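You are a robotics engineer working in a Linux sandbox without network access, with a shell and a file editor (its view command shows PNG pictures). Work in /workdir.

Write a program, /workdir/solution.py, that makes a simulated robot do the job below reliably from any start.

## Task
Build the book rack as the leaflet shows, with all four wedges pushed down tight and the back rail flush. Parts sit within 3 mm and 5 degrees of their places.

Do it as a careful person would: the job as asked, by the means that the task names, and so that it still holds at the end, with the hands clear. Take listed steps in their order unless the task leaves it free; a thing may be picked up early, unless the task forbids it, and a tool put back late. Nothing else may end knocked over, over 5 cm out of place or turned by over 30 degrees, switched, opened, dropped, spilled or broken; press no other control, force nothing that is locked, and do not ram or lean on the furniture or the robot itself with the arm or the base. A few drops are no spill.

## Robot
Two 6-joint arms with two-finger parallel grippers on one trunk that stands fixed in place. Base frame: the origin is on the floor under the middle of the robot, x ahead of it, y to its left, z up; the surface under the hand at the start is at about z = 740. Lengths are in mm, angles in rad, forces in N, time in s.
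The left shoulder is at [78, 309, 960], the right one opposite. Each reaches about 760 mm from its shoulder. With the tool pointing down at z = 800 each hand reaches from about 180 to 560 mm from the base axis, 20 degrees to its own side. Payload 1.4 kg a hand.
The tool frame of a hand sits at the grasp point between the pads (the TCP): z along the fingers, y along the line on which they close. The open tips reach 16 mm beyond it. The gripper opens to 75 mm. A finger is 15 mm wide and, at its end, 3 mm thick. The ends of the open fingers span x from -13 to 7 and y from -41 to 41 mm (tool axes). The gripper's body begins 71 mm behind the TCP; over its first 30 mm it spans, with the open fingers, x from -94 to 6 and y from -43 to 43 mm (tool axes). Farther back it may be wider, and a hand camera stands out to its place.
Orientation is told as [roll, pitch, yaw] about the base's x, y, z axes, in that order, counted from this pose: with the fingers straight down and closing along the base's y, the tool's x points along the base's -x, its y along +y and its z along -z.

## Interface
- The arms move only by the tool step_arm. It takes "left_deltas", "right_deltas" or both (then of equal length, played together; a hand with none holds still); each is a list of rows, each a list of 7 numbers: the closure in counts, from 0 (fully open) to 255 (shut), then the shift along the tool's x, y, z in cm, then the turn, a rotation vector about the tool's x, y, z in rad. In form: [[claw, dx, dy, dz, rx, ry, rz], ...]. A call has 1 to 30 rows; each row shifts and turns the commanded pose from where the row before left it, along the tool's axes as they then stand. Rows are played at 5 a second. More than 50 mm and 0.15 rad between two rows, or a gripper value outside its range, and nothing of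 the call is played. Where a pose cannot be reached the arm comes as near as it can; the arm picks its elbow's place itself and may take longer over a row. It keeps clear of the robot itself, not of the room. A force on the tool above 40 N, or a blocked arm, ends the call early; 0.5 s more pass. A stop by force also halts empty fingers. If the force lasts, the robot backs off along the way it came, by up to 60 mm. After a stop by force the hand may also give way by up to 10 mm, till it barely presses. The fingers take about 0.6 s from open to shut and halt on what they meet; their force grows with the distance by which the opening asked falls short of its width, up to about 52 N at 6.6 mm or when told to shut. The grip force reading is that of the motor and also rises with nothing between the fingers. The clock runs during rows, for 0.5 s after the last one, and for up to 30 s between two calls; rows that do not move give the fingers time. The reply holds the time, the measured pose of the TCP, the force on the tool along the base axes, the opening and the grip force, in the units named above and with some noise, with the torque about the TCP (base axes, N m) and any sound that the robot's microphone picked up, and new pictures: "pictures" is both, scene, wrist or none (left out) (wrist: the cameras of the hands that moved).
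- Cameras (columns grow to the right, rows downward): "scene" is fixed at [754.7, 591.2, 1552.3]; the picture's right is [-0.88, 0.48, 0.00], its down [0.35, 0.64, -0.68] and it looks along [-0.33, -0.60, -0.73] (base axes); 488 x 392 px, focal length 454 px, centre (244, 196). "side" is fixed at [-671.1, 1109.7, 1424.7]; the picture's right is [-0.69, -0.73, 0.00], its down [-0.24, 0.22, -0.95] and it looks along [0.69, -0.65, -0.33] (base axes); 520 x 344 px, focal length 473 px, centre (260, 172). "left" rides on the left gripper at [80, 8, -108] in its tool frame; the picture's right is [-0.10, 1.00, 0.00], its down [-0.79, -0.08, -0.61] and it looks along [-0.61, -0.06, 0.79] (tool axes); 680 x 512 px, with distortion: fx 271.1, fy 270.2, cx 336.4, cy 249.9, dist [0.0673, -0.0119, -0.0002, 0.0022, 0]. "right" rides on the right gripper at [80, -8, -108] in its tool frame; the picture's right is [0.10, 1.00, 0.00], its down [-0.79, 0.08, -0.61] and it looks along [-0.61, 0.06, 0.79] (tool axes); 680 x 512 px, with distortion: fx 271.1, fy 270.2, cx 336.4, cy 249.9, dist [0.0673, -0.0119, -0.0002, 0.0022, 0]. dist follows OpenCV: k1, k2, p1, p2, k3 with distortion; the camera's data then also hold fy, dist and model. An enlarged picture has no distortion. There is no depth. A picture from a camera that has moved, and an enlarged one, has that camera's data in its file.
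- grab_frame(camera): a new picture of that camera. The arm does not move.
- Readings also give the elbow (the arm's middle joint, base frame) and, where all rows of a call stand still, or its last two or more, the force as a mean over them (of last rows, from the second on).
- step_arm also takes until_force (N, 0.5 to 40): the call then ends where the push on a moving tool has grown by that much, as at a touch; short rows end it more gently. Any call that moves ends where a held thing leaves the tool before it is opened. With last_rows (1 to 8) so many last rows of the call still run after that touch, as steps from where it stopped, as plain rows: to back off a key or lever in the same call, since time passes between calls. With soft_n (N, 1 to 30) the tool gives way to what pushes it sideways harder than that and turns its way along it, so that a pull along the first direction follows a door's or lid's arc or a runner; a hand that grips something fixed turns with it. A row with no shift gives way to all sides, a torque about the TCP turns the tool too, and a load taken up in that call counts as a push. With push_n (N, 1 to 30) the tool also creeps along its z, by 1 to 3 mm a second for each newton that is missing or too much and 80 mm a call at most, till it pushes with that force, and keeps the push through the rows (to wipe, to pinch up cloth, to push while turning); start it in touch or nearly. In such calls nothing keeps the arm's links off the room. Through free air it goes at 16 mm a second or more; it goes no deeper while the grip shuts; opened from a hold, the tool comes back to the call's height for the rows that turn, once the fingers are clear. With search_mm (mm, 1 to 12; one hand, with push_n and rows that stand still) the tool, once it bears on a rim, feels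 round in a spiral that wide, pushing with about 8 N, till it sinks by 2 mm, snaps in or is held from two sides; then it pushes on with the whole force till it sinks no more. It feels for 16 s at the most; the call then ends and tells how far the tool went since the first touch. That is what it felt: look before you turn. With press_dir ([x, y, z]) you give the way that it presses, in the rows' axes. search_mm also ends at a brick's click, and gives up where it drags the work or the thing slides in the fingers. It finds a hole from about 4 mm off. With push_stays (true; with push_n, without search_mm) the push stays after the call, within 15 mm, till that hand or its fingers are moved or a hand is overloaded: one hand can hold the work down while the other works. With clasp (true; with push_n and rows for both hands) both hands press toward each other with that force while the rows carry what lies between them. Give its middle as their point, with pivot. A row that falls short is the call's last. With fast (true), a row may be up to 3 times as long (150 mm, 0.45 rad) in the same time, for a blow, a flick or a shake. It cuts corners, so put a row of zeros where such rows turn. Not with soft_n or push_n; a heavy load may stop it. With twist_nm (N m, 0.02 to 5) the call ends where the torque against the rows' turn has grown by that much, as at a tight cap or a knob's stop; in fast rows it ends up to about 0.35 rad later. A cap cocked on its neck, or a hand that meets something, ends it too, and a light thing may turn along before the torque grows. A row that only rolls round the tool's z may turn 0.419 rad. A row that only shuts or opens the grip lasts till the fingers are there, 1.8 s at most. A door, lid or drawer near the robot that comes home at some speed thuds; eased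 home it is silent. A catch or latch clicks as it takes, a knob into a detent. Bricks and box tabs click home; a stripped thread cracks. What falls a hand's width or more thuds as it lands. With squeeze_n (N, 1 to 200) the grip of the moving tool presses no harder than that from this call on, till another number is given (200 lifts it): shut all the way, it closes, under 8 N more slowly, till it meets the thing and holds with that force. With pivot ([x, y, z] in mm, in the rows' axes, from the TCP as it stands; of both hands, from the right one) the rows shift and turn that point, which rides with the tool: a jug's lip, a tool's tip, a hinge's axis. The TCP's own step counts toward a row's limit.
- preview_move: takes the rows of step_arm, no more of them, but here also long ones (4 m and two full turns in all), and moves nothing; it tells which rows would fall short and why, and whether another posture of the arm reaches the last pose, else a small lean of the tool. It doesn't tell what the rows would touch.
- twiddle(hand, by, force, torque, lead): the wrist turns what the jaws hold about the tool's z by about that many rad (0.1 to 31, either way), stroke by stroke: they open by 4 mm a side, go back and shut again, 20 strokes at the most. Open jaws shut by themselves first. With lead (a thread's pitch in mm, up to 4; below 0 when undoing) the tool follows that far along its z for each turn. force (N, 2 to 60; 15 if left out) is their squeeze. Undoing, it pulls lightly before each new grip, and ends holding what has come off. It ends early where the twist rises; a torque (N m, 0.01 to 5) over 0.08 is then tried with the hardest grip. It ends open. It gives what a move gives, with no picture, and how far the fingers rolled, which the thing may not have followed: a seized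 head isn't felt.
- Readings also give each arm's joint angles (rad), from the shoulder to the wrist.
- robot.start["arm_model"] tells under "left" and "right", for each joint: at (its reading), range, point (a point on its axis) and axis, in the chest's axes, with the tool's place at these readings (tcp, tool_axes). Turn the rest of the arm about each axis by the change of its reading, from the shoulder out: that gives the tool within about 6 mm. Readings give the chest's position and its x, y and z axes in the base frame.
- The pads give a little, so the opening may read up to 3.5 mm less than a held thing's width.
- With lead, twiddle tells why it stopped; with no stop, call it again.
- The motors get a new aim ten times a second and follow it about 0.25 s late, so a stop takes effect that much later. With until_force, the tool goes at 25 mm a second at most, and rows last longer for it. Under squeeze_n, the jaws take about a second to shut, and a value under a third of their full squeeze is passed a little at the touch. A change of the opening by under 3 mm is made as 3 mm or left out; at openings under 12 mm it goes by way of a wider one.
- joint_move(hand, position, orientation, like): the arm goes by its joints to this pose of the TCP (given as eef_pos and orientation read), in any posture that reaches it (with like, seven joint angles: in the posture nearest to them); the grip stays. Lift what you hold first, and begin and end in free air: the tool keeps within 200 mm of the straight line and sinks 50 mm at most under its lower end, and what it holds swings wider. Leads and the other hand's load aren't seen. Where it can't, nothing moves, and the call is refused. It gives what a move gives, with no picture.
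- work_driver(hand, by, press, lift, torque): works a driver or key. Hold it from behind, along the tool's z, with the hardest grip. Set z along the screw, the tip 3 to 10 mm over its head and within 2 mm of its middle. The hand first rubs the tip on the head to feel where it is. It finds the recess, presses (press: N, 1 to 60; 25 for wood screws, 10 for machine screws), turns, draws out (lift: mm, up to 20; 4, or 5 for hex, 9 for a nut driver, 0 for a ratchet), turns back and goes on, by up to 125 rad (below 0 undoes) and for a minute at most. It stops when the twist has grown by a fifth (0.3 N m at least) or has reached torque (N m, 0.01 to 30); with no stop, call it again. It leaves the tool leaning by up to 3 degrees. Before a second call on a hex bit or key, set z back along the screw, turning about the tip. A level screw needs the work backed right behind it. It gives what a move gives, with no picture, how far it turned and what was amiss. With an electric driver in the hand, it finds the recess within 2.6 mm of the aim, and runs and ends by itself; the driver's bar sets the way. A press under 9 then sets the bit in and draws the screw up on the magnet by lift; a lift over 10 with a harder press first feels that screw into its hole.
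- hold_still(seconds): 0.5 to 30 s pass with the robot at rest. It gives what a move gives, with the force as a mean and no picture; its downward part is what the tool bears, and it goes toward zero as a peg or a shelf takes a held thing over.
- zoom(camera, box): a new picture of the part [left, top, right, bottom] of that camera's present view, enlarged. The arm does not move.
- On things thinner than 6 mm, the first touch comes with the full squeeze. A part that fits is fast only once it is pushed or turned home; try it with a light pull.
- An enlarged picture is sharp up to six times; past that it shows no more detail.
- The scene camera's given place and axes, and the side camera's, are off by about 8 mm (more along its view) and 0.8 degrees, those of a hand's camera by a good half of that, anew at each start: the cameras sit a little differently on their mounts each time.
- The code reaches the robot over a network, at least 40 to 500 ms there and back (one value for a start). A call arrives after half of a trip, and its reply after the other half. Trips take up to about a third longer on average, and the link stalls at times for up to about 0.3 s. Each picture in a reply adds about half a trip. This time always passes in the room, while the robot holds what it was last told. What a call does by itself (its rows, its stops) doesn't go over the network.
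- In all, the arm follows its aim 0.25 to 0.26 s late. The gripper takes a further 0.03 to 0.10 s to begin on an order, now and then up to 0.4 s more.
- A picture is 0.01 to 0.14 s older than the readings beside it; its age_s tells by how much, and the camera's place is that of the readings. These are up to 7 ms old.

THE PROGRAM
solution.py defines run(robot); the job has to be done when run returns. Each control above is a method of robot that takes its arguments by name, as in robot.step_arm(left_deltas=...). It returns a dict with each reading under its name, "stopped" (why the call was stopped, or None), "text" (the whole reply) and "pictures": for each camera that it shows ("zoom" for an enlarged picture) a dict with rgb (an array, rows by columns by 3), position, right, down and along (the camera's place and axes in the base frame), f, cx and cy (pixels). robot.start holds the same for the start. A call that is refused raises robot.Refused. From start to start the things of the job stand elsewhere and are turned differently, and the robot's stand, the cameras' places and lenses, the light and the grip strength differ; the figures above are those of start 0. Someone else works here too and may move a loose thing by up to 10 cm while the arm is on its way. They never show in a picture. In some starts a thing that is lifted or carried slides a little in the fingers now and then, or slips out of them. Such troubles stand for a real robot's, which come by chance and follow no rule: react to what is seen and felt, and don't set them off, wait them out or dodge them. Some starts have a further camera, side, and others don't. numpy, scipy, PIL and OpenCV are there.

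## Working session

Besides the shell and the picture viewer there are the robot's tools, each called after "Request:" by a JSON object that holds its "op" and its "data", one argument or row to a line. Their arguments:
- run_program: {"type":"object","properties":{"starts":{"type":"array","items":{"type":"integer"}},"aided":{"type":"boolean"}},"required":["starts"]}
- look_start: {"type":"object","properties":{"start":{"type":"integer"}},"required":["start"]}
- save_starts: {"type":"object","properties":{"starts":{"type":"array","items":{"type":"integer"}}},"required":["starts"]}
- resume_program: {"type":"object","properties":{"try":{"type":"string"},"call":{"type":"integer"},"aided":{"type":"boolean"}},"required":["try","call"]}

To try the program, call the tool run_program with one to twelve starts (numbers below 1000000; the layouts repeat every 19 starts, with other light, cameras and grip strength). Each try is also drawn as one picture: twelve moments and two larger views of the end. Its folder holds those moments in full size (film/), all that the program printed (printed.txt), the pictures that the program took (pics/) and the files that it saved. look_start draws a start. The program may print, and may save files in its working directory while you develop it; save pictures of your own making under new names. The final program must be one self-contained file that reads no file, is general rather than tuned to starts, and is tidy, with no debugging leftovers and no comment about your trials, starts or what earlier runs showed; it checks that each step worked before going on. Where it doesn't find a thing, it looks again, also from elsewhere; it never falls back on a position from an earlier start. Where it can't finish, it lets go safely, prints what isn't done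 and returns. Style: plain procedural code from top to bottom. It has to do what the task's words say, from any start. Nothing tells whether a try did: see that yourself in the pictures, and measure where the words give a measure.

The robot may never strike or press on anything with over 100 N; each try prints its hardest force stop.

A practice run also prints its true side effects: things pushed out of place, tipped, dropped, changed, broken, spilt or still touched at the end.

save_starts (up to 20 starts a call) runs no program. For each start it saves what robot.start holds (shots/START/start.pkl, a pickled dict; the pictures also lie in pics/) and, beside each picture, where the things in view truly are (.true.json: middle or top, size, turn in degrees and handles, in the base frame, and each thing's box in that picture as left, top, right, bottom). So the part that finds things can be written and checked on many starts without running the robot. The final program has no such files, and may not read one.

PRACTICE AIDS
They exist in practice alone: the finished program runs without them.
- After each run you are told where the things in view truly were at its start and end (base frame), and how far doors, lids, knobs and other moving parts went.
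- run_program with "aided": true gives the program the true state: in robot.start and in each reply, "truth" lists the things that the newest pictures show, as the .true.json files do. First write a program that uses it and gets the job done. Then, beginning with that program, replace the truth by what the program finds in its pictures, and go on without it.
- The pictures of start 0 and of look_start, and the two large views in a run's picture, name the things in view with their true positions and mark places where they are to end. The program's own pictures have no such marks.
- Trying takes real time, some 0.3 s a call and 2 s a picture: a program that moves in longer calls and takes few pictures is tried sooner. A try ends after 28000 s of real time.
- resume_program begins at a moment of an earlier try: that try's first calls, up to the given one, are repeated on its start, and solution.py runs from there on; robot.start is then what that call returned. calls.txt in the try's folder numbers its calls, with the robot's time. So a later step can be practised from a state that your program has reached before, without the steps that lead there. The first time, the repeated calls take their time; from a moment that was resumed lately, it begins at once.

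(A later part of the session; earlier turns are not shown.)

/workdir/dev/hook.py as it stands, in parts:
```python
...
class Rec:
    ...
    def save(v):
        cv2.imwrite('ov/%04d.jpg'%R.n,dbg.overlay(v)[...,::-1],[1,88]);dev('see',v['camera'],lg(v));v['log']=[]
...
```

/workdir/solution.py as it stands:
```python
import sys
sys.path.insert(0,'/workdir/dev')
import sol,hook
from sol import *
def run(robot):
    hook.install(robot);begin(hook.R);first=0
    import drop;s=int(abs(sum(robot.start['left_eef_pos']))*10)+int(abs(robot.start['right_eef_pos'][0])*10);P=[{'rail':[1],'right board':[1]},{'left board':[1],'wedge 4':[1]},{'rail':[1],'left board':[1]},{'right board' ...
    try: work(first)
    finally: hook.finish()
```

Request:
{"op": "run_program", "data": {
  "starts": [121,122,123,124,129,130,131,138]
}}

```text
start 121: the program ran to its end; ended at 497 s after 169 calls; force stops 0; side effects: none; picture: runs/037_start121/film.png
truly, at the start (base frame, mm): maple shelf middle [532.0, 233.0, 759.0], turned 109.0 degrees; walnut end board middle [515.0, 455.0, 806.0], turned -90.0 degrees; walnut end board middle [515.0, -115.0, 806.0], turned -90.0 degrees; cherry wedge middle [340.0, 460.0, 782.0], turned -90.0 degrees; cherry wedge middle [340.0, 410.0, 782.0], turned -90.0 degrees; cherry wedge middle [340.0, 360.0, 782.0], turned -90.0 degrees; cherry wedge middle [340.0, 310.0, 782.0], turned -90.0 degrees; cherry divider middle [515.0, -185.0, 793.0], turned -90.0 degrees; notched back rail middle [339.0, -31.0, 754.0], turned 110.0 degrees; cherry cap middle [370.0, 690.0, 749.0], turned -90.0 degrees; cherry cap middle [425.0, 690.0, 749.0], turned -90.0 degrees; cherry cap middle [480.0, 690.0, 749.0], turned -90.0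 degrees
truly, at the end (base frame, mm): maple shelf middle [352.0, 82.0, 759.0], turned 91.0 degrees; walnut end board middle [544.0, 219.0, 747.0], turned 170.0 degrees; walnut end board middle [515.0, -115.0, 806.0], turned -90.0 degrees; cherry wedge middle [340.0, 460.0, 782.0], turned -90.0 degrees; cherry wedge middle [340.0, 410.0, 782.0], turned -90.0 degrees; cherry wedge middle [340.0, 360.0, 782.0], turned -90.0 degrees; cherry wedge middle [340.0, 310.0, 782.0], turned -90.0 degrees; cherry divider middle [515.0, -185.0, 793.0], turned -90.0 degrees; notched back rail middle [474.0, -278.0, 754.0], turned -180.0 degrees; cherry cap middle [370.0, 690.0, 749.0], turned -90.0 degrees; cherry cap middle [425.0, 690.0, 749.0], turned -90.0 degrees
{'rail': [1], 'left board': [1]}
Trouble: dropped rail
Trouble: the left hand was stopped: stopped in row 8 (left hand): the held thing left the tool; the commanded pose is now the measured one
Trouble: dropped left board
Trouble: no hand can reach the left board
Trouble: no hand can reach the left board
Not done: fit the left end board, fit the right end board
calls 169 pics 38 t 496.6 real 572

start 122: the program ran to its end; ended at 175 s after 71 calls; force stops 0; side effects: none; picture: runs/037_start122/film.png
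truly, at the start (base frame, mm): maple shelf middle [538.0, -49.0, 759.0], turned -88.0 degrees; walnut end board middle [565.0, 255.0, 806.0], turned -90.0 degrees; walnut end board middle [565.0, -315.0, 806.0], turned -90.0 degrees; cherry wedge middle [390.0, 260.0, 782.0], turned -90.0 degrees; cherry wedge middle [390.0, 210.0, 782.0], turned -90.0 degrees; cherry wedge middle [390.0, 160.0, 782.0], turned -90.0 degrees; cherry wedge middle [390.0, 110.0, 782.0], turned -90.0 degrees; cherry divider middle [565.0, -385.0, 793.0], turned -90.0 degrees; notched back rail middle [353.0, -102.0, 754.0], turned -114.0 degrees; cherry cap middle [420.0, 490.0, 749.0], turned -90.0 degrees; cherry cap middle [475.0, 490.0, 749.0], turned -90.0 degrees; notched strip middle [420.0, 600.0, 748.0], turned -90.0 degrees; notched strip middle [475.0, 600.0, 748.0], turned -90.0 degrees; cherry cap middle [530.0, 490.0, 749.0], turned -90.0 degrees; grooved post middle [420.0, 730.0, 826.0], turned -180.0 degrees; notched strip middle [530.0, 600.0, 748.0], turned -90.0 degrees
truly, at the end (base frame, mm): maple shelf middle [538.0, -49.0, 759.0], turned -88.0 degrees; walnut end board middle [565.0, 255.0, 806.0], turned -90.0 degrees; walnut end board middle [565.0, -315.0, 806.0], turned -90.0 degrees; cherry wedge middle [390.0, 260.0, 782.0], turned -90.0 degrees; cherry wedge middle [390.0, 210.0, 782.0], turned -90.0 degrees; cherry wedge middle [390.0, 160.0, 782.0], turned -90.0 degrees; cherry wedge middle [390.0, 110.0, 782.0], turned -90.0 degrees; cherry divider middle [565.0, -385.0, 793.0], turned -90.0 degrees; notched back rail middle [487.0, -269.0, 768.0], turned -144.0 degrees; cherry cap middle [475.0, 490.0, 749.0], turned -90.0 degrees
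{'rail': [1], 'left board': [1]}
Trouble: dropped rail
Trouble: the rail is not where it was
Trouble: the rail is not where it was
Not done: clear the rail away, set the shelf in place, fit the left end board, fit the right end board
calls 71 pics 21 t 174.7 real 205

start 123: the program ran to its end; ended at 257 s after 95 calls; force stops 0; side effects: none; picture: runs/037_start123/film.png
truly, at the start (base frame, mm): maple shelf middle [565.0, 182.0, 759.0], turned 134.0 degrees; walnut end board middle [565.0, 355.0, 806.0], turned -90.0 degrees; walnut end board middle [565.0, -215.0, 806.0], turned -90.0 degrees; cherry wedge middle [390.0, 360.0, 782.0], turned -90.0 degrees; cherry wedge middle [390.0, 310.0, 782.0], turned -90.0 degrees; cherry wedge middle [390.0, 260.0, 782.0], turned -90.0 degrees; cherry wedge middle [390.0, 210.0, 782.0], turned -90.0 degrees; cherry divider middle [565.0, -285.0, 793.0], turned -90.0 degrees; notched back rail middle [404.0, -173.0, 754.0], turned 78.0 degrees; cherry cap middle [420.0, 590.0, 749.0], turned -90.0 degrees; cherry cap middle [475.0, 590.0, 749.0], turned -90.0 degrees; notched strip middle [420.0, 700.0, 748.0], turned -90.0 degrees; cherry cap middle [530.0, 590.0, 749.0], turned -90.0 degrees; notched strip middle [475.0, 700.0, 748.0], turned -90.0 degrees; grooved post middle [420.0, 830.0, 826.0], turned 180.0 degrees; cherry cap middle [585.0, 590.0, 749.0], turned -90.0 degrees
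truly, at the end (base frame, mm): maple shelf middle [400.0, -21.0, 759.0], turned 90.0 degrees; walnut end board middle [565.0, 98.0, 747.0], turned 155.0 degrees; walnut end board middle [565.0, -215.0, 806.0], turned -90.0 degrees; cherry wedge middle [390.0, 360.0, 782.0], turned -90.0 degrees; cherry wedge middle [390.0, 310.0, 782.0], turned -90.0 degrees; cherry wedge middle [390.0, 260.0, 782.0], turned -90.0 degrees; cherry wedge middle [390.0, 210.0, 782.0], turned -90.0 degrees; cherry divider middle [565.0, -285.0, 793.0], turned -90.0 degrees; notched back rail middle [464.0, -376.0, 754.0], turned 0.0 degrees
{'left board': [1], 'wedge 4': [1]}
Trouble: dropped left board
Trouble: no hand can reach the left board
Trouble: no hand can reach the left board
Not done: fit the left end board, fit the right end board, fit the right back wedge, fit the right front wedge
calls 95 pics 23 t 257.0 real 301

start 124: the program ran to its end; ended at 183 s after 75 calls; force stops 0; side effects: none; picture: runs/037_start124/film.png
truly, at the start (base frame, mm): maple shelf middle [563.0, -43.0, 759.0], turned -55.0 degrees; walnut end board middle [565.0, 305.0, 806.0], turned -90.0 degrees; walnut end board middle [565.0, -265.0, 806.0], turned -90.0 degrees; cherry wedge middle [390.0, 310.0, 782.0], turned -90.0 degrees; cherry wedge middle [390.0, 260.0, 782.0], turned -90.0 degrees; cherry wedge middle [390.0, 210.0, 782.0], turned -90.0 degrees; cherry wedge middle [390.0, 160.0, 782.0], turned -90.0 degrees; cherry divider middle [565.0, -335.0, 793.0], turned -90.0 degrees; notched back rail middle [357.0, -125.0, 754.0], turned -102.0 degrees
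truly, at the end (base frame, mm): maple shelf middle [404.0, -73.0, 759.0], turned -90.0 degrees; walnut end board middle [565.0, 305.0, 806.0], turned -90.0 degrees; walnut end board middle [565.0, -265.0, 806.0], turned -90.0 degrees; cherry wedge middle [390.0, 310.0, 782.0], turned -90.0 degrees; cherry wedge middle [390.0, 260.0, 782.0], turned -90.0 degrees; cherry wedge middle [390.0, 210.0, 782.0], turned -90.0 degrees; cherry wedge middle [390.0, 160.0, 782.0], turned -90.0 degrees; cherry divider middle [565.0, -335.0, 793.0], turned -90.0 degrees; notched back rail middle [334.0, -116.0, 746.0], turned -90.0 degrees; cherry cap middle [420.0, 540.0, 749.0], turned -90.0 degrees; grooved post middle [420.0, 780.0, 826.0], turned -180.0 degrees; cherry cap middle [475.0, 540.0, 749.0], turned -90.0 degrees
{'rail': [1], 'right board': [1]}
Trouble: dropped rail
Trouble: no hand can reach the rail
Trouble: no hand can reach the rail
Not done: clear the rail away, set the shelf in place, fit the left end board, fit the right end board
calls 75 pics 19 t 182.7 real 221

start 129: the program ran to its end; ended at 278 s after 100 calls; force stops 0; side effects: none; picture: runs/037_start129/film.png
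truly, at the start (base frame, mm): maple shelf middle [465.0, 176.0, 759.0], turned 87.0 degrees; walnut end board middle [515.0, 355.0, 806.0], turned -90.0 degrees; walnut end board middle [515.0, -215.0, 806.0], turned -90.0 degrees; cherry wedge middle [340.0, 360.0, 782.0], turned -90.0 degrees; cherry wedge middle [340.0, 310.0, 782.0], turned -90.0 degrees; cherry wedge middle [340.0, 260.0, 782.0], turned -90.0 degrees; cherry wedge middle [340.0, 210.0, 782.0], turned -90.0 degrees; cherry divider middle [515.0, -285.0, 793.0], turned -90.0 degrees; notched back rail middle [333.0, -169.0, 754.0], turned 107.0 degrees; book rack leaflet middle [696.0, 104.0, 873.0], turned -83.0 degrees; cherry cap middle [370.0, 590.0, 749.0], turned -90.0 degrees
truly, at the end (base frame, mm): maple shelf middle [383.0, -9.0, 759.0], turned 99.0 degrees; walnut end board middle [515.0, 355.0, 806.0], turned -90.0 degrees; walnut end board middle [516.0, -215.0, 806.0], turned -90.0 degrees; cherry wedge middle [340.0, 360.0, 782.0], turned -90.0 degrees; cherry wedge middle [340.0, 310.0, 782.0], turned -90.0 degrees; cherry wedge middle [340.0, 260.0, 782.0], turned -90.0 degrees; cherry wedge middle [340.0, 210.0, 782.0], turned -90.0 degrees; cherry divider middle [515.0, -285.0, 793.0], turned -90.0 degrees; notched back rail middle [414.0, -385.0, 746.0], turned 1.0 degrees; cherry cap middle [370.0, 590.0, 749.0], turned -90.0 degrees; notched strip middle [370.0, 700.0, 748.0], turned -90.0 degrees; grooved post middle [370.0, 830.0, 826.0], turned -180.0 degrees; cherry cap middle [425.0, 590.0, 749.0], turned -90.0 degrees; notched strip middle [425.0, 700.0, 748.0], turned -90.0 degrees; grooved post middle [435.0, 830.0, 826.0], turned 90.0 degrees; cherry cap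 middle [480.0, 590.0, 749.0], turned -90.0 degrees
{'rail': [1], 'right board': [1]}
Trouble: dropped rail
Trouble: there is no place to hand the rail over
Trouble: there is no place to hand the rail over
Not done: clear the rail away, set the shelf in place, fit the left end board, fit the right end board
calls 100 pics 26 t 277.6 real 340

start 130: the program ran to its end; ended at 253 s after 102 calls; force stops 0; side effects: none; picture: runs/037_start130/film.png
truly, at the start (base frame, mm): maple shelf middle [544.0, -61.0, 759.0], turned 108.0 degrees; walnut end board middle [515.0, 255.0, 806.0], turned -90.0 degrees; walnut end board middle [515.0, -315.0, 806.0], turned -90.0 degrees; cherry wedge middle [340.0, 260.0, 782.0], turned -90.0 degrees; cherry wedge middle [340.0, 210.0, 782.0], turned -90.0 degrees; cherry wedge middle [340.0, 160.0, 782.0], turned -90.0 degrees; cherry wedge middle [340.0, 110.0, 782.0], turned -90.0 degrees; cherry divider middle [515.0, -385.0, 793.0], turned -90.0 degrees; notched back rail middle [315.0, -62.0, 754.0], turned -74.0 degrees; cherry cap middle [370.0, 490.0, 749.0], turned -90.0 degrees
truly, at the end (base frame, mm): maple shelf middle [346.0, -119.0, 759.0], turned 89.0 degrees; walnut end board middle [520.0, 36.0, 747.0], turned -146.0 degrees; walnut end board middle [515.0, -315.0, 806.0], turned -90.0 degrees; cherry wedge middle [340.0, 260.0, 782.0], turned -90.0 degrees; cherry wedge middle [340.0, 210.0, 782.0], turned -90.0 degrees; cherry wedge middle [340.0, 160.0, 782.0], turned -90.0 degrees; cherry wedge middle [340.0, 110.0, 782.0], turned -90.0 degrees; cherry divider middle [515.0, -385.0, 793.0], turned -90.0 degrees; notched back rail middle [420.0, -476.0, 754.0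], turned 180.0 degrees; grooved post middle [370.0, 730.0, 826.0], turned 180.0 degrees; notched strip middle [370.0, 600.0, 748.0], turned -90.0 degrees; cherry cap middle [370.0, 490.0, 749.0], turned -90.0 degrees; grooved post middle [435.0, 730.0, 826.0], turned 90.0 degrees; notched strip middle [425.0, 600.0, 748.0], turned -90.0 degrees; cherry cap middle [425.0, 490.0, 749.0], turned -90.0 degrees; notched strip middle [480.0, 600.0, 748.0], turned -90.0 degrees
{'left board': [1], 'wedge 4': [1]}
Trouble: dropped left board
Trouble: no hand can reach the left board
Trouble: no hand can reach the left board
Not done: fit the left end board, fit the right end board, fit the right back wedge, fit the right front wedge
calls 102 pics 25 t 252.7 real 312

start 131: the program ran to its end; ended at 318 s after 140 calls; force stops 0; side effects: none; picture: runs/037_start131/film.png
truly, at the start (base frame, mm): maple shelf middle [569.0, 79.0, 759.0], turned 134.0 degrees; walnut end board middle [565.0, 305.0, 806.0], turned -90.0 degrees; walnut end board middle [565.0, -265.0, 806.0], turned -90.0 degrees; cherry wedge middle [390.0, 310.0, 782.0], turned -90.0 degrees; cherry wedge middle [390.0, 260.0, 782.0], turned -90.0 degrees; cherry wedge middle [390.0, 210.0, 782.0], turned -90.0 degrees; cherry wedge middle [390.0, 160.0, 782.0], turned -90.0 degrees; cherry divider middle [565.0, -335.0, 793.0], turned -90.0 degrees; notched back rail middle [355.0, -90.0, 754.0], turned -97.0 degrees; cherry cap middle [420.0, 540.0, 749.0], turned -90.0 degrees; cherry cap middle [475.0, 540.0, 749.0], turned -90.0 degrees; notched strip middle [420.0, 650.0, 748.0], turned -90.0 degrees; notched strip middle [475.0, 650.0, 748.0], turned -90.0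 degrees; cherry cap middle [530.0, 540.0, 749.0], turned -90.0 degrees; grooved post middle [420.0, 780.0, 826.0], turned 180.0 degrees; cherry cap middle [585.0, 540.0, 749.0], turned -90.0 degrees
truly, at the end (base frame, mm): maple shelf middle [399.0, -73.0, 759.0], turned 90.0 degrees; walnut end board middle [401.0, 45.0, 800.0], turned -90.0 degrees; walnut end board middle [529.0, -74.0, 747.0], turned 157.0 degrees; cherry wedge middle [390.0, 310.0, 782.0], turned -90.0 degrees; cherry wedge middle [390.0, 260.0, 782.0], turned -90.0 degrees; cherry wedge middle [390.0, 210.0, 782.0], turned -90.0 degrees; cherry wedge middle [390.0, 160.0, 782.0], turned -90.0 degrees; cherry divider middle [565.0, -335.0, 793.0], turned -90.0 degrees; notched back rail middle [475.0, -428.0, 754.0], turned -180.0 degrees
{'right board': [1], 'wedge 3': [1]}
Trouble: dropped right board
Trouble: no hand can reach the right board
Trouble: no hand can reach the right board
Not done: fit the right end board, fit the right back wedge, fit the right front wedge
calls 140 pics 37 t 317.5 real 404

start 138: the program ran to its end; ended at 143 s after 54 calls; force stops 0; side effects: none; picture: runs/037_start138/film.png
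truly, at the start (base frame, mm): maple shelf middle [525.0, 115.0, 759.0], turned 72.0 degrees; walnut end board middle [565.0, 305.0, 806.0], turned -90.0 degrees; walnut end board middle [565.0, -265.0, 806.0], turned -90.0 degrees; cherry wedge middle [390.0, 310.0, 782.0], turned -90.0 degrees; cherry wedge middle [390.0, 260.0, 782.0], turned -90.0 degrees; cherry wedge middle [390.0, 210.0, 782.0], turned -90.0 degrees; cherry wedge middle [390.0, 160.0, 782.0], turned -90.0 degrees; cherry divider middle [565.0, -335.0, 793.0], turned -90.0 degrees; notched back rail middle [393.0, -200.0, 754.0], turned 57.0 degrees; cherry cap middle [420.0, 540.0, 749.0], turned -90.0 degrees; cherry cap middle [475.0, 540.0, 749.0], turned -90.0 degrees; cherry cap middle [530.0, 540.0, 749.0], turned -90.0 degrees
truly, at the end (base frame, mm): maple shelf middle [525.0, 115.0, 759.0], turned 72.0 degrees; walnut end board middle [565.0, 305.0, 806.0], turned -90.0 degrees; walnut end board middle [565.0, -265.0, 806.0], turned -90.0 degrees; cherry wedge middle [390.0, 310.0, 782.0], turned -90.0 degrees; cherry wedge middle [390.0, 260.0, 782.0], turned -90.0 degrees; cherry wedge middle [390.0, 210.0, 782.0], turned -90.0 degrees; cherry wedge middle [390.0, 160.0, 782.0], turned -90.0 degrees; cherry divider middle [565.0, -335.0, 793.0], turned -90.0 degrees; notched back rail middle [350.0, -174.0, 754.0], turned 56.0 degrees
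{'rail': [1], 'left board': [1]}
Trouble: dropped rail
Trouble: no hand can reach the rail
Trouble: no hand can reach the rail
Not done: clear the rail away, set the shelf in place, fit the left end board, fit the right end board
calls 54 pics 17 t 142.6 real 171
```

```bash
cd /workdir; for r in 121 122 124 129 138; do echo == $r; awk '/DROP/{f=1} f' runs/037_start$r/dev.txt | grep -v ' settle \|CHECK\|camera *$' | sed 's/ \(shelf\|stands\|leftB\|rightB\|divider\|w[1-4]\):[^ ]*//g' | grep -v 'camera *$' | cut -c1-150 | head -24; done; python3 - <<'E'
from PIL import Image
import glob
W=Image.new('RGB',(4*500,400))
for i,r in enumerate((122,124,129,138)):
    im=Image.open(sorted(glob.glob('runs/037_start%d/film/*.png'%r))[-1]).convert('RGB');w,h=im.size
    W.paste(im.crop((70,0,570,400)),((i%4)*500,(i//4)*400))
W.save('pics/m.png')
E
```

```text
== 121
29 81 DROP rail [350.22 -56.6  927.63  -3.08  15.53   7.34]
30 84 SOUND heard thud
32 89 TROUBLE dropped rail
40 112 see scene camera rail:88/3/0.73/3 rail:91/3/1.00/3 rail:91/3/1.00/3
40 112 shelf off 239.86 18.92
40 112 grip shelf 0.15 left 0
44 130 see left camera rail:12/4/1.00/6
49 145 grasp error [ 0.43 -0.92 -1.22  0.16  0.12  0.07]
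50 146 closed 27.7 [ 0.63 -0.32 -1.36  0.1   0.12  0.07]
54 160 dragged [ 0.98  0.5  -0.21  0.17 -0.23  0.39]
60 177 shelf off 1.53 1.0
60 177 grip rail 1.0 left 0
64 190 see left camera rail:135/1/0.08/0 rail:135/8/0.18/9 rail:135/32/0.97/23 MOVED:0/0/0.00/0
66 195 see left camera rail:179/3/0.99/5
67 199 grasp error [-1.85  0.32 -2.42  0.02  0.14  0.05]
68 200 closed 26.8 [-1.94  0.06 -2.38 -0.04  0.14  0.05]
70 204 STOPPED step_arm stopped in row 8 (left hand): the held thing left the tool; the commanded pose is now the measured one
70 204 TROUBLE the left hand was stopped: stopped in row 8 (left hand): the held thing left the tool; the commanded pose is now the measured one
78 228 see left camera rail:57/4/0.85/2 rail:57/6/0.85/2
80 236 see scene camera rail:84/3/0.86/1 rail:84/3/0.86/1
80 236 grip rail 1.0 right 0
83 247 see right camera rail:125/8/0.96/2
86 254 see right camera rail:126/1/0.91/2
87 258 grasp error [-0.77  1.93  0.73 -0.22  0.02 -0.1 ]
== 122
34 83 DROP rail [ 434.84 -210.45  931.41   -6.55  -13.71  -48.92]
35 85 SOUND heard thud
37 90 TROUBLE dropped rail
43 101 see right camera rail:54/10/0.00/0 rail:54/12/0.09/26 rail:54/28/0.07/24
45 107 see scene camera rail:69/4/0.27/4 rail:149/3/0.13/2 rail:150/4/0.40/5
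47 110 see right camera rail:103/4/0.57/25 rail:89/3/0.57/22 rail:107/4/0.74/3 rail:91/3/0.61/4 rail:101/4/0.27/1 rail:107/4/0.74/3
48 114 grip rail 0.89 right 0
51 121 see right camera rail:130/3/0.08/2 rail:130/7/0.45/15 rail:130/27/0.47/8
51 121 TROUBLE the rail is not where it was
57 136 see right camera rail:99/1/0.70/21 rail:99/4/1.00/9 MOVED:0/0/0.00/0
59 141 see scene camera rail:67/4/0.27/3 rail:156/4/0.18/0 rail:157/4/0.40/3 rail:144/4/0.39/1
61 145 see right camera rail:121/4/0.58/14 rail:116/4/0.56/1 rail:100/4/0.55/14 rail:91/3/0.56/4 rail:108/4/0.67/14
63 151 see right camera rail:78/4/0.73/1 rail:58/3/0.61/5 rail:57/4/0.65/2 rail:49/3/0.59/0 rail:66/4/0.60/1 rail:78/4/0.73/1
64 158 grip rail 1.07 right 0
67 164 see right camera rail:148/1/0.29/5 rail:148/7/0.48/5 rail:148/27/0.43/3
67 164 TROUBLE the rail is not where it was
== 124
34 86 DROP rail [ 365.84 -131.01  825.16    1.92   14.05  -11.57]
37 92 TROUBLE dropped rail
46 114 see scene camera rail:99/4/0.73/2 rail:103/4/0.90/5 rail:103/4/0.90/5
46 114 shelf off 166.63 35.29
46 114 grip shelf 1.13 left 0
50 129 see left camera rail:112/3/0.83/45 rail:112/7/0.97/25 MOVED:0/0/0.00/0
52 133 see left camera rail:130/0/0.89/7
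53 136 grasp error [-1.31 -0.53 -2.05  0.06 -0.25  0.08]
54 138 closed 27.7 [-1.22 -0.84 -2.07  0.06 -0.25  0.08]
61 156 dragged [-2.81 -0.62 -0.   -0.1   0.48 -0.01]
65 160 see left camera rail:12/0/0.15/1
67 169 shelf off 2.29 0.21
67 169 TROUBLE no hand can reach the rail
71 175 see right camera rail:94/0/0.11/0 rail:94/4/0.13/1 rail:94/17/0.85/4 MOVED:0/0/0.00/0
73 179 see scene camera rail:72/4/0.91/1 rail:72/4/0.91/1
73 179 shelf off 5.55 0.34
73 179 TROUBLE no hand can reach the rail
== 129
39 108 DROP rail [ 329.05 -174.25  873.73    2.61  -14.95   15.82]
40 110 SOUND heard thud
42 115 TROUBLE dropped rail
48 131 see left camera rail:38/13/0.03/1 rail:38/16/0.03/1 rail:38/38/0.18/32
50 138 see scene camera rail:126/4/0.96/3 rail:126/4/0.96/3
50 138 shelf off 228.41 2.98
50 138 grip shelf 0.0 right 0
56 156 see right camera rail:14/18/0.93/16
57 159 grasp error [-0.36  0.57 -0.87 -0.48 -0.04  0.27]
58 161 closed 27.8 [-0.69  0.18 -1.05 -0.39 -0.03  0.22]
61 174 dragged [ 2.01  1.67  1.47  0.59 -0.03 -0.4 ]
65 179 see right camera rail:100/2/0.12/3 rail:100/7/0.14/1 rail:100/28/0.99/6 MOVED:0/0/0.00/0
66 185 shelf off 2.65 0.57
66 185 grip rail 1.21 right 0
69 194 see right camera rail:71/1/0.81/1 rail:71/11/0.87/1
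72 201 see right camera rail:90/2/0.82/1 rail:90/17/0.88/1
73 204 grasp error [ 0.3   0.86 -0.04 -0.13  0.1  -0.03]
74 206 closed 27.0 [ 0.67  0.59 -0.46 -0.02  0.1  -0.02]
76 209 TROUBLE there is no place to hand the rail over
84 232 see left camera MOVED:0/0/0.00/0 rail:22/3/0.07/1
86 242 TROUBLE there is no place to hand the rail over
88 243 spot [ 460.87 -410.1   746.    -69.28  -69.28  -69.28]
90 253 see right camera rail:168/17/0.42/0 rail:168/46/0.42/0 rail:168/101/0.42/0 rail:168/170/0.43/0
93 260 see right camera rail:168/17/0.43/1 rail:168/46/0.43/1 rail:168/101/0.43/0 rail:168/170/0.46/1
== 138
35 95 DROP rail [ 394.25 -204.09  928.4    -3.63  -13.82  -33.58]
36 96 SOUND heard thud
38 101 TROUBLE dropped rail
44 114 see left camera rail:99/6/0.00/0 rail:99/7/0.03/11 rail:99/16/0.99/18 MOVED:0/0/0.00/0
46 122 see scene camera rail:138/4/0.96/6 rail:138/4/0.96/6
46 122 TROUBLE no hand can reach the rail
50 132 see left camera rail:85/1/0.98/18
52 139 see scene camera rail:139/4/0.96/5 rail:139/4/0.96/5
52 139 TROUBLE no hand can reach the rail
```

View /workdir/pics/m.png

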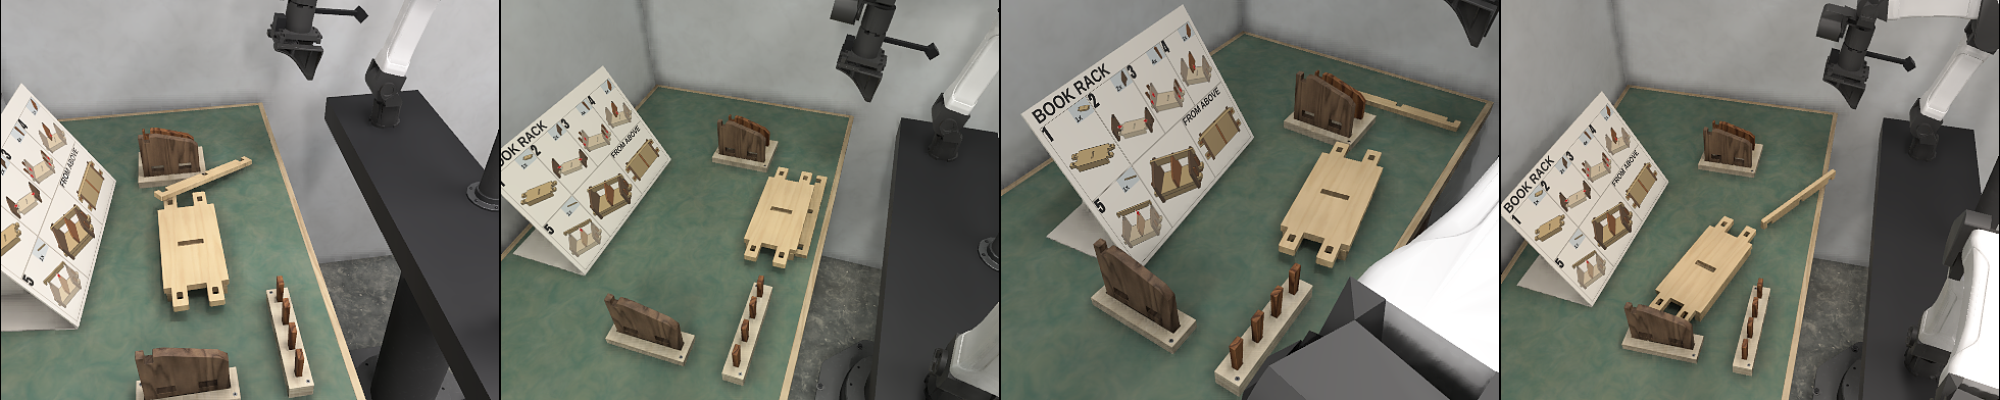

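```bash
cd /workdir; wc -l src/*.py; cat dev/build.sh; cat dev/wrap.sh; grep -n "# DEV" src/*.py
```

```text
  206 src/a_geo.py
   44 src/b_arm.py
  131 src/c_filter.py
  381 src/d_vision.py
  242 src/e_motion.py
   92 src/f_steps.py
   97 src/g_hands.py
  353 src/h_steps.py
  217 src/i_run.py
 1763 total
cd /workdir/src && cat [a-z]_*.py > /workdir/dev/sol.py && cat >> /workdir/dev/sol.py <<'F'
def v6(M): return np.r_[M[:3,3],rotvec(M)/DEG]
F
# wrap.sh [run ck first]
cd /workdir; sh dev/build.sh
if [ -z "$1" ]; then A="hook.install(robot);begin(hook.R);first=0"; else A="hook.install(robot,'/workdir/runs/$1/ck/$(printf %04d $2).pkl');first=$3"; fi
cat > solution.py <<G
import sys
sys.path.insert(0,'/workdir/dev')
import sol,hook
from sol import *
def run(robot):
    $A
    $4
    try: work(first)
    finally: hook.finish()
G
src/d_vision.py:19:            "log": [],  # DEV
src/d_vision.py:254:        view["log"].append((name, len(marks["edge"]), round(blur, 1), round(fit, 2), 0, round(step @ solve(cov, step))))  # DEV
src/d_vision.py:269:                view["log"].append(("MOVED", 0, 0, 0, 0, 0))  # DEV
src/d_vision.py:294:    session["view"] = view  # DEV
src/d_vision.py:376:    session["view"] = view  # DEV
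src/e_motion.py:86:            session["dev"]("SHORT", short)  # DEV
src/e_motion.py:199:        session["dev"]("settle", hand, (arm["aim"] - arm["q"]) / DEG, apart(where(hand), goal))  # DEV
src/g_hands.py:45:    session["dev"]("grip", name, ranked[0][0], hand, yaw)  # DEV
src/g_hands.py:54:    session["dev"]("grasp error", v6(inv(where(name) @ grip) @ where(hand)))  # DEV
src/g_hands.py:56:    session["dev"]("closed", arms[hand]["opening"], v6(inv(where(name) @ grip) @ where(hand)))  # DEV
src/h_steps.py:52:        session["dev"]("shelf off", distance, angle)  # DEV
src/h_steps.py:58:        session["dev"]("dragged", v6(inv(goal) @ where("shelf")))  # DEV
src/h_steps.py:106:        session["dev"]("hover", v6(on_shelf(name)))  # DEV
src/h_steps.py:111:        session["dev"]("in", v6(on_shelf(name)))  # DEV
src/h_steps.py:141:        session["dev"]("home", v6(on_shelf(name)))  # DEV
src/h_steps.py:147:    session["dev"]("left", v6(on_shelf(name)))  # DEV
src/h_steps.py:186:            session["dev"]("hover", v6(inv(place(1, back, hover)) @ on_shelf(name)))  # DEV
src/h_steps.py:193:            session["dev"]("gate", v6(inv(place(1, back, 7)) @ on_shelf(name)), above(name, place(1, back, 7)))  # DEV
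src/h_steps.py:201:        session["dev"]("in", v6(inv(mouth) @ on_shelf(name)))  # DEV
src/h_steps.py:211:    session["dev"]("bear", force, session["robot"].last[hand + "_ft_force"])  # DEV
src/h_steps.py:230:    session["dev"]("station", cost, v6(spot))  # DEV
src/h_steps.py:238:    session["dev"]("stood", v6(inv(spot) @ on_shelf(name)))  # DEV
src/h_steps.py:266:    session["dev"]("dropped", v6(on_shelf(name)))  # DEV
src/h_steps.py:274:        session["dev"]("pressed", force, v6(on_shelf(name)))  # DEV
src/h_steps.py:297:        session["dev"]("notches before", notch_of("left"), notch_of("right"))  # DEV
src/h_steps.py:309:        session["dev"]("notches after", notch_of("left"), notch_of("right"), [round(on_shelf(n)[2, 3], 1) for n in WEDGES])  # DEV
src/h_steps.py:326:    session["dev"]("divider", v6(on_shelf("divider")), v6(on_shelf("left board")), v6(on_shelf("right board")))  # DEV
src/h_steps.py:348:    session["dev"]("rail", v6(on_shelf("rail")), above("rail", seat))  # DEV
src/i_run.py:78:    session["dev"]("handover", v6(tool))  # DEV
src/i_run.py:105:    session["dev"]("spot", v6(spot))  # DEV
src/i_run.py:111:    session["dev"]("stood", v6(inv(spot) @ where(name)))  # DEV
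src/i_run.py:201:            session["dev"]("TROUBLE", trouble)  # DEV
src/i_run.py:202:            session["checkpoint"]("trouble")  # DEV
src/i_run.py:208:    work(0)  # DEV
src/i_run.py:209:def work(first):  # DEV
src/i_run.py:211:        if number < first: continue  # DEV
src/i_run.py:216:        session["checkpoint"](text)  # DEV
```

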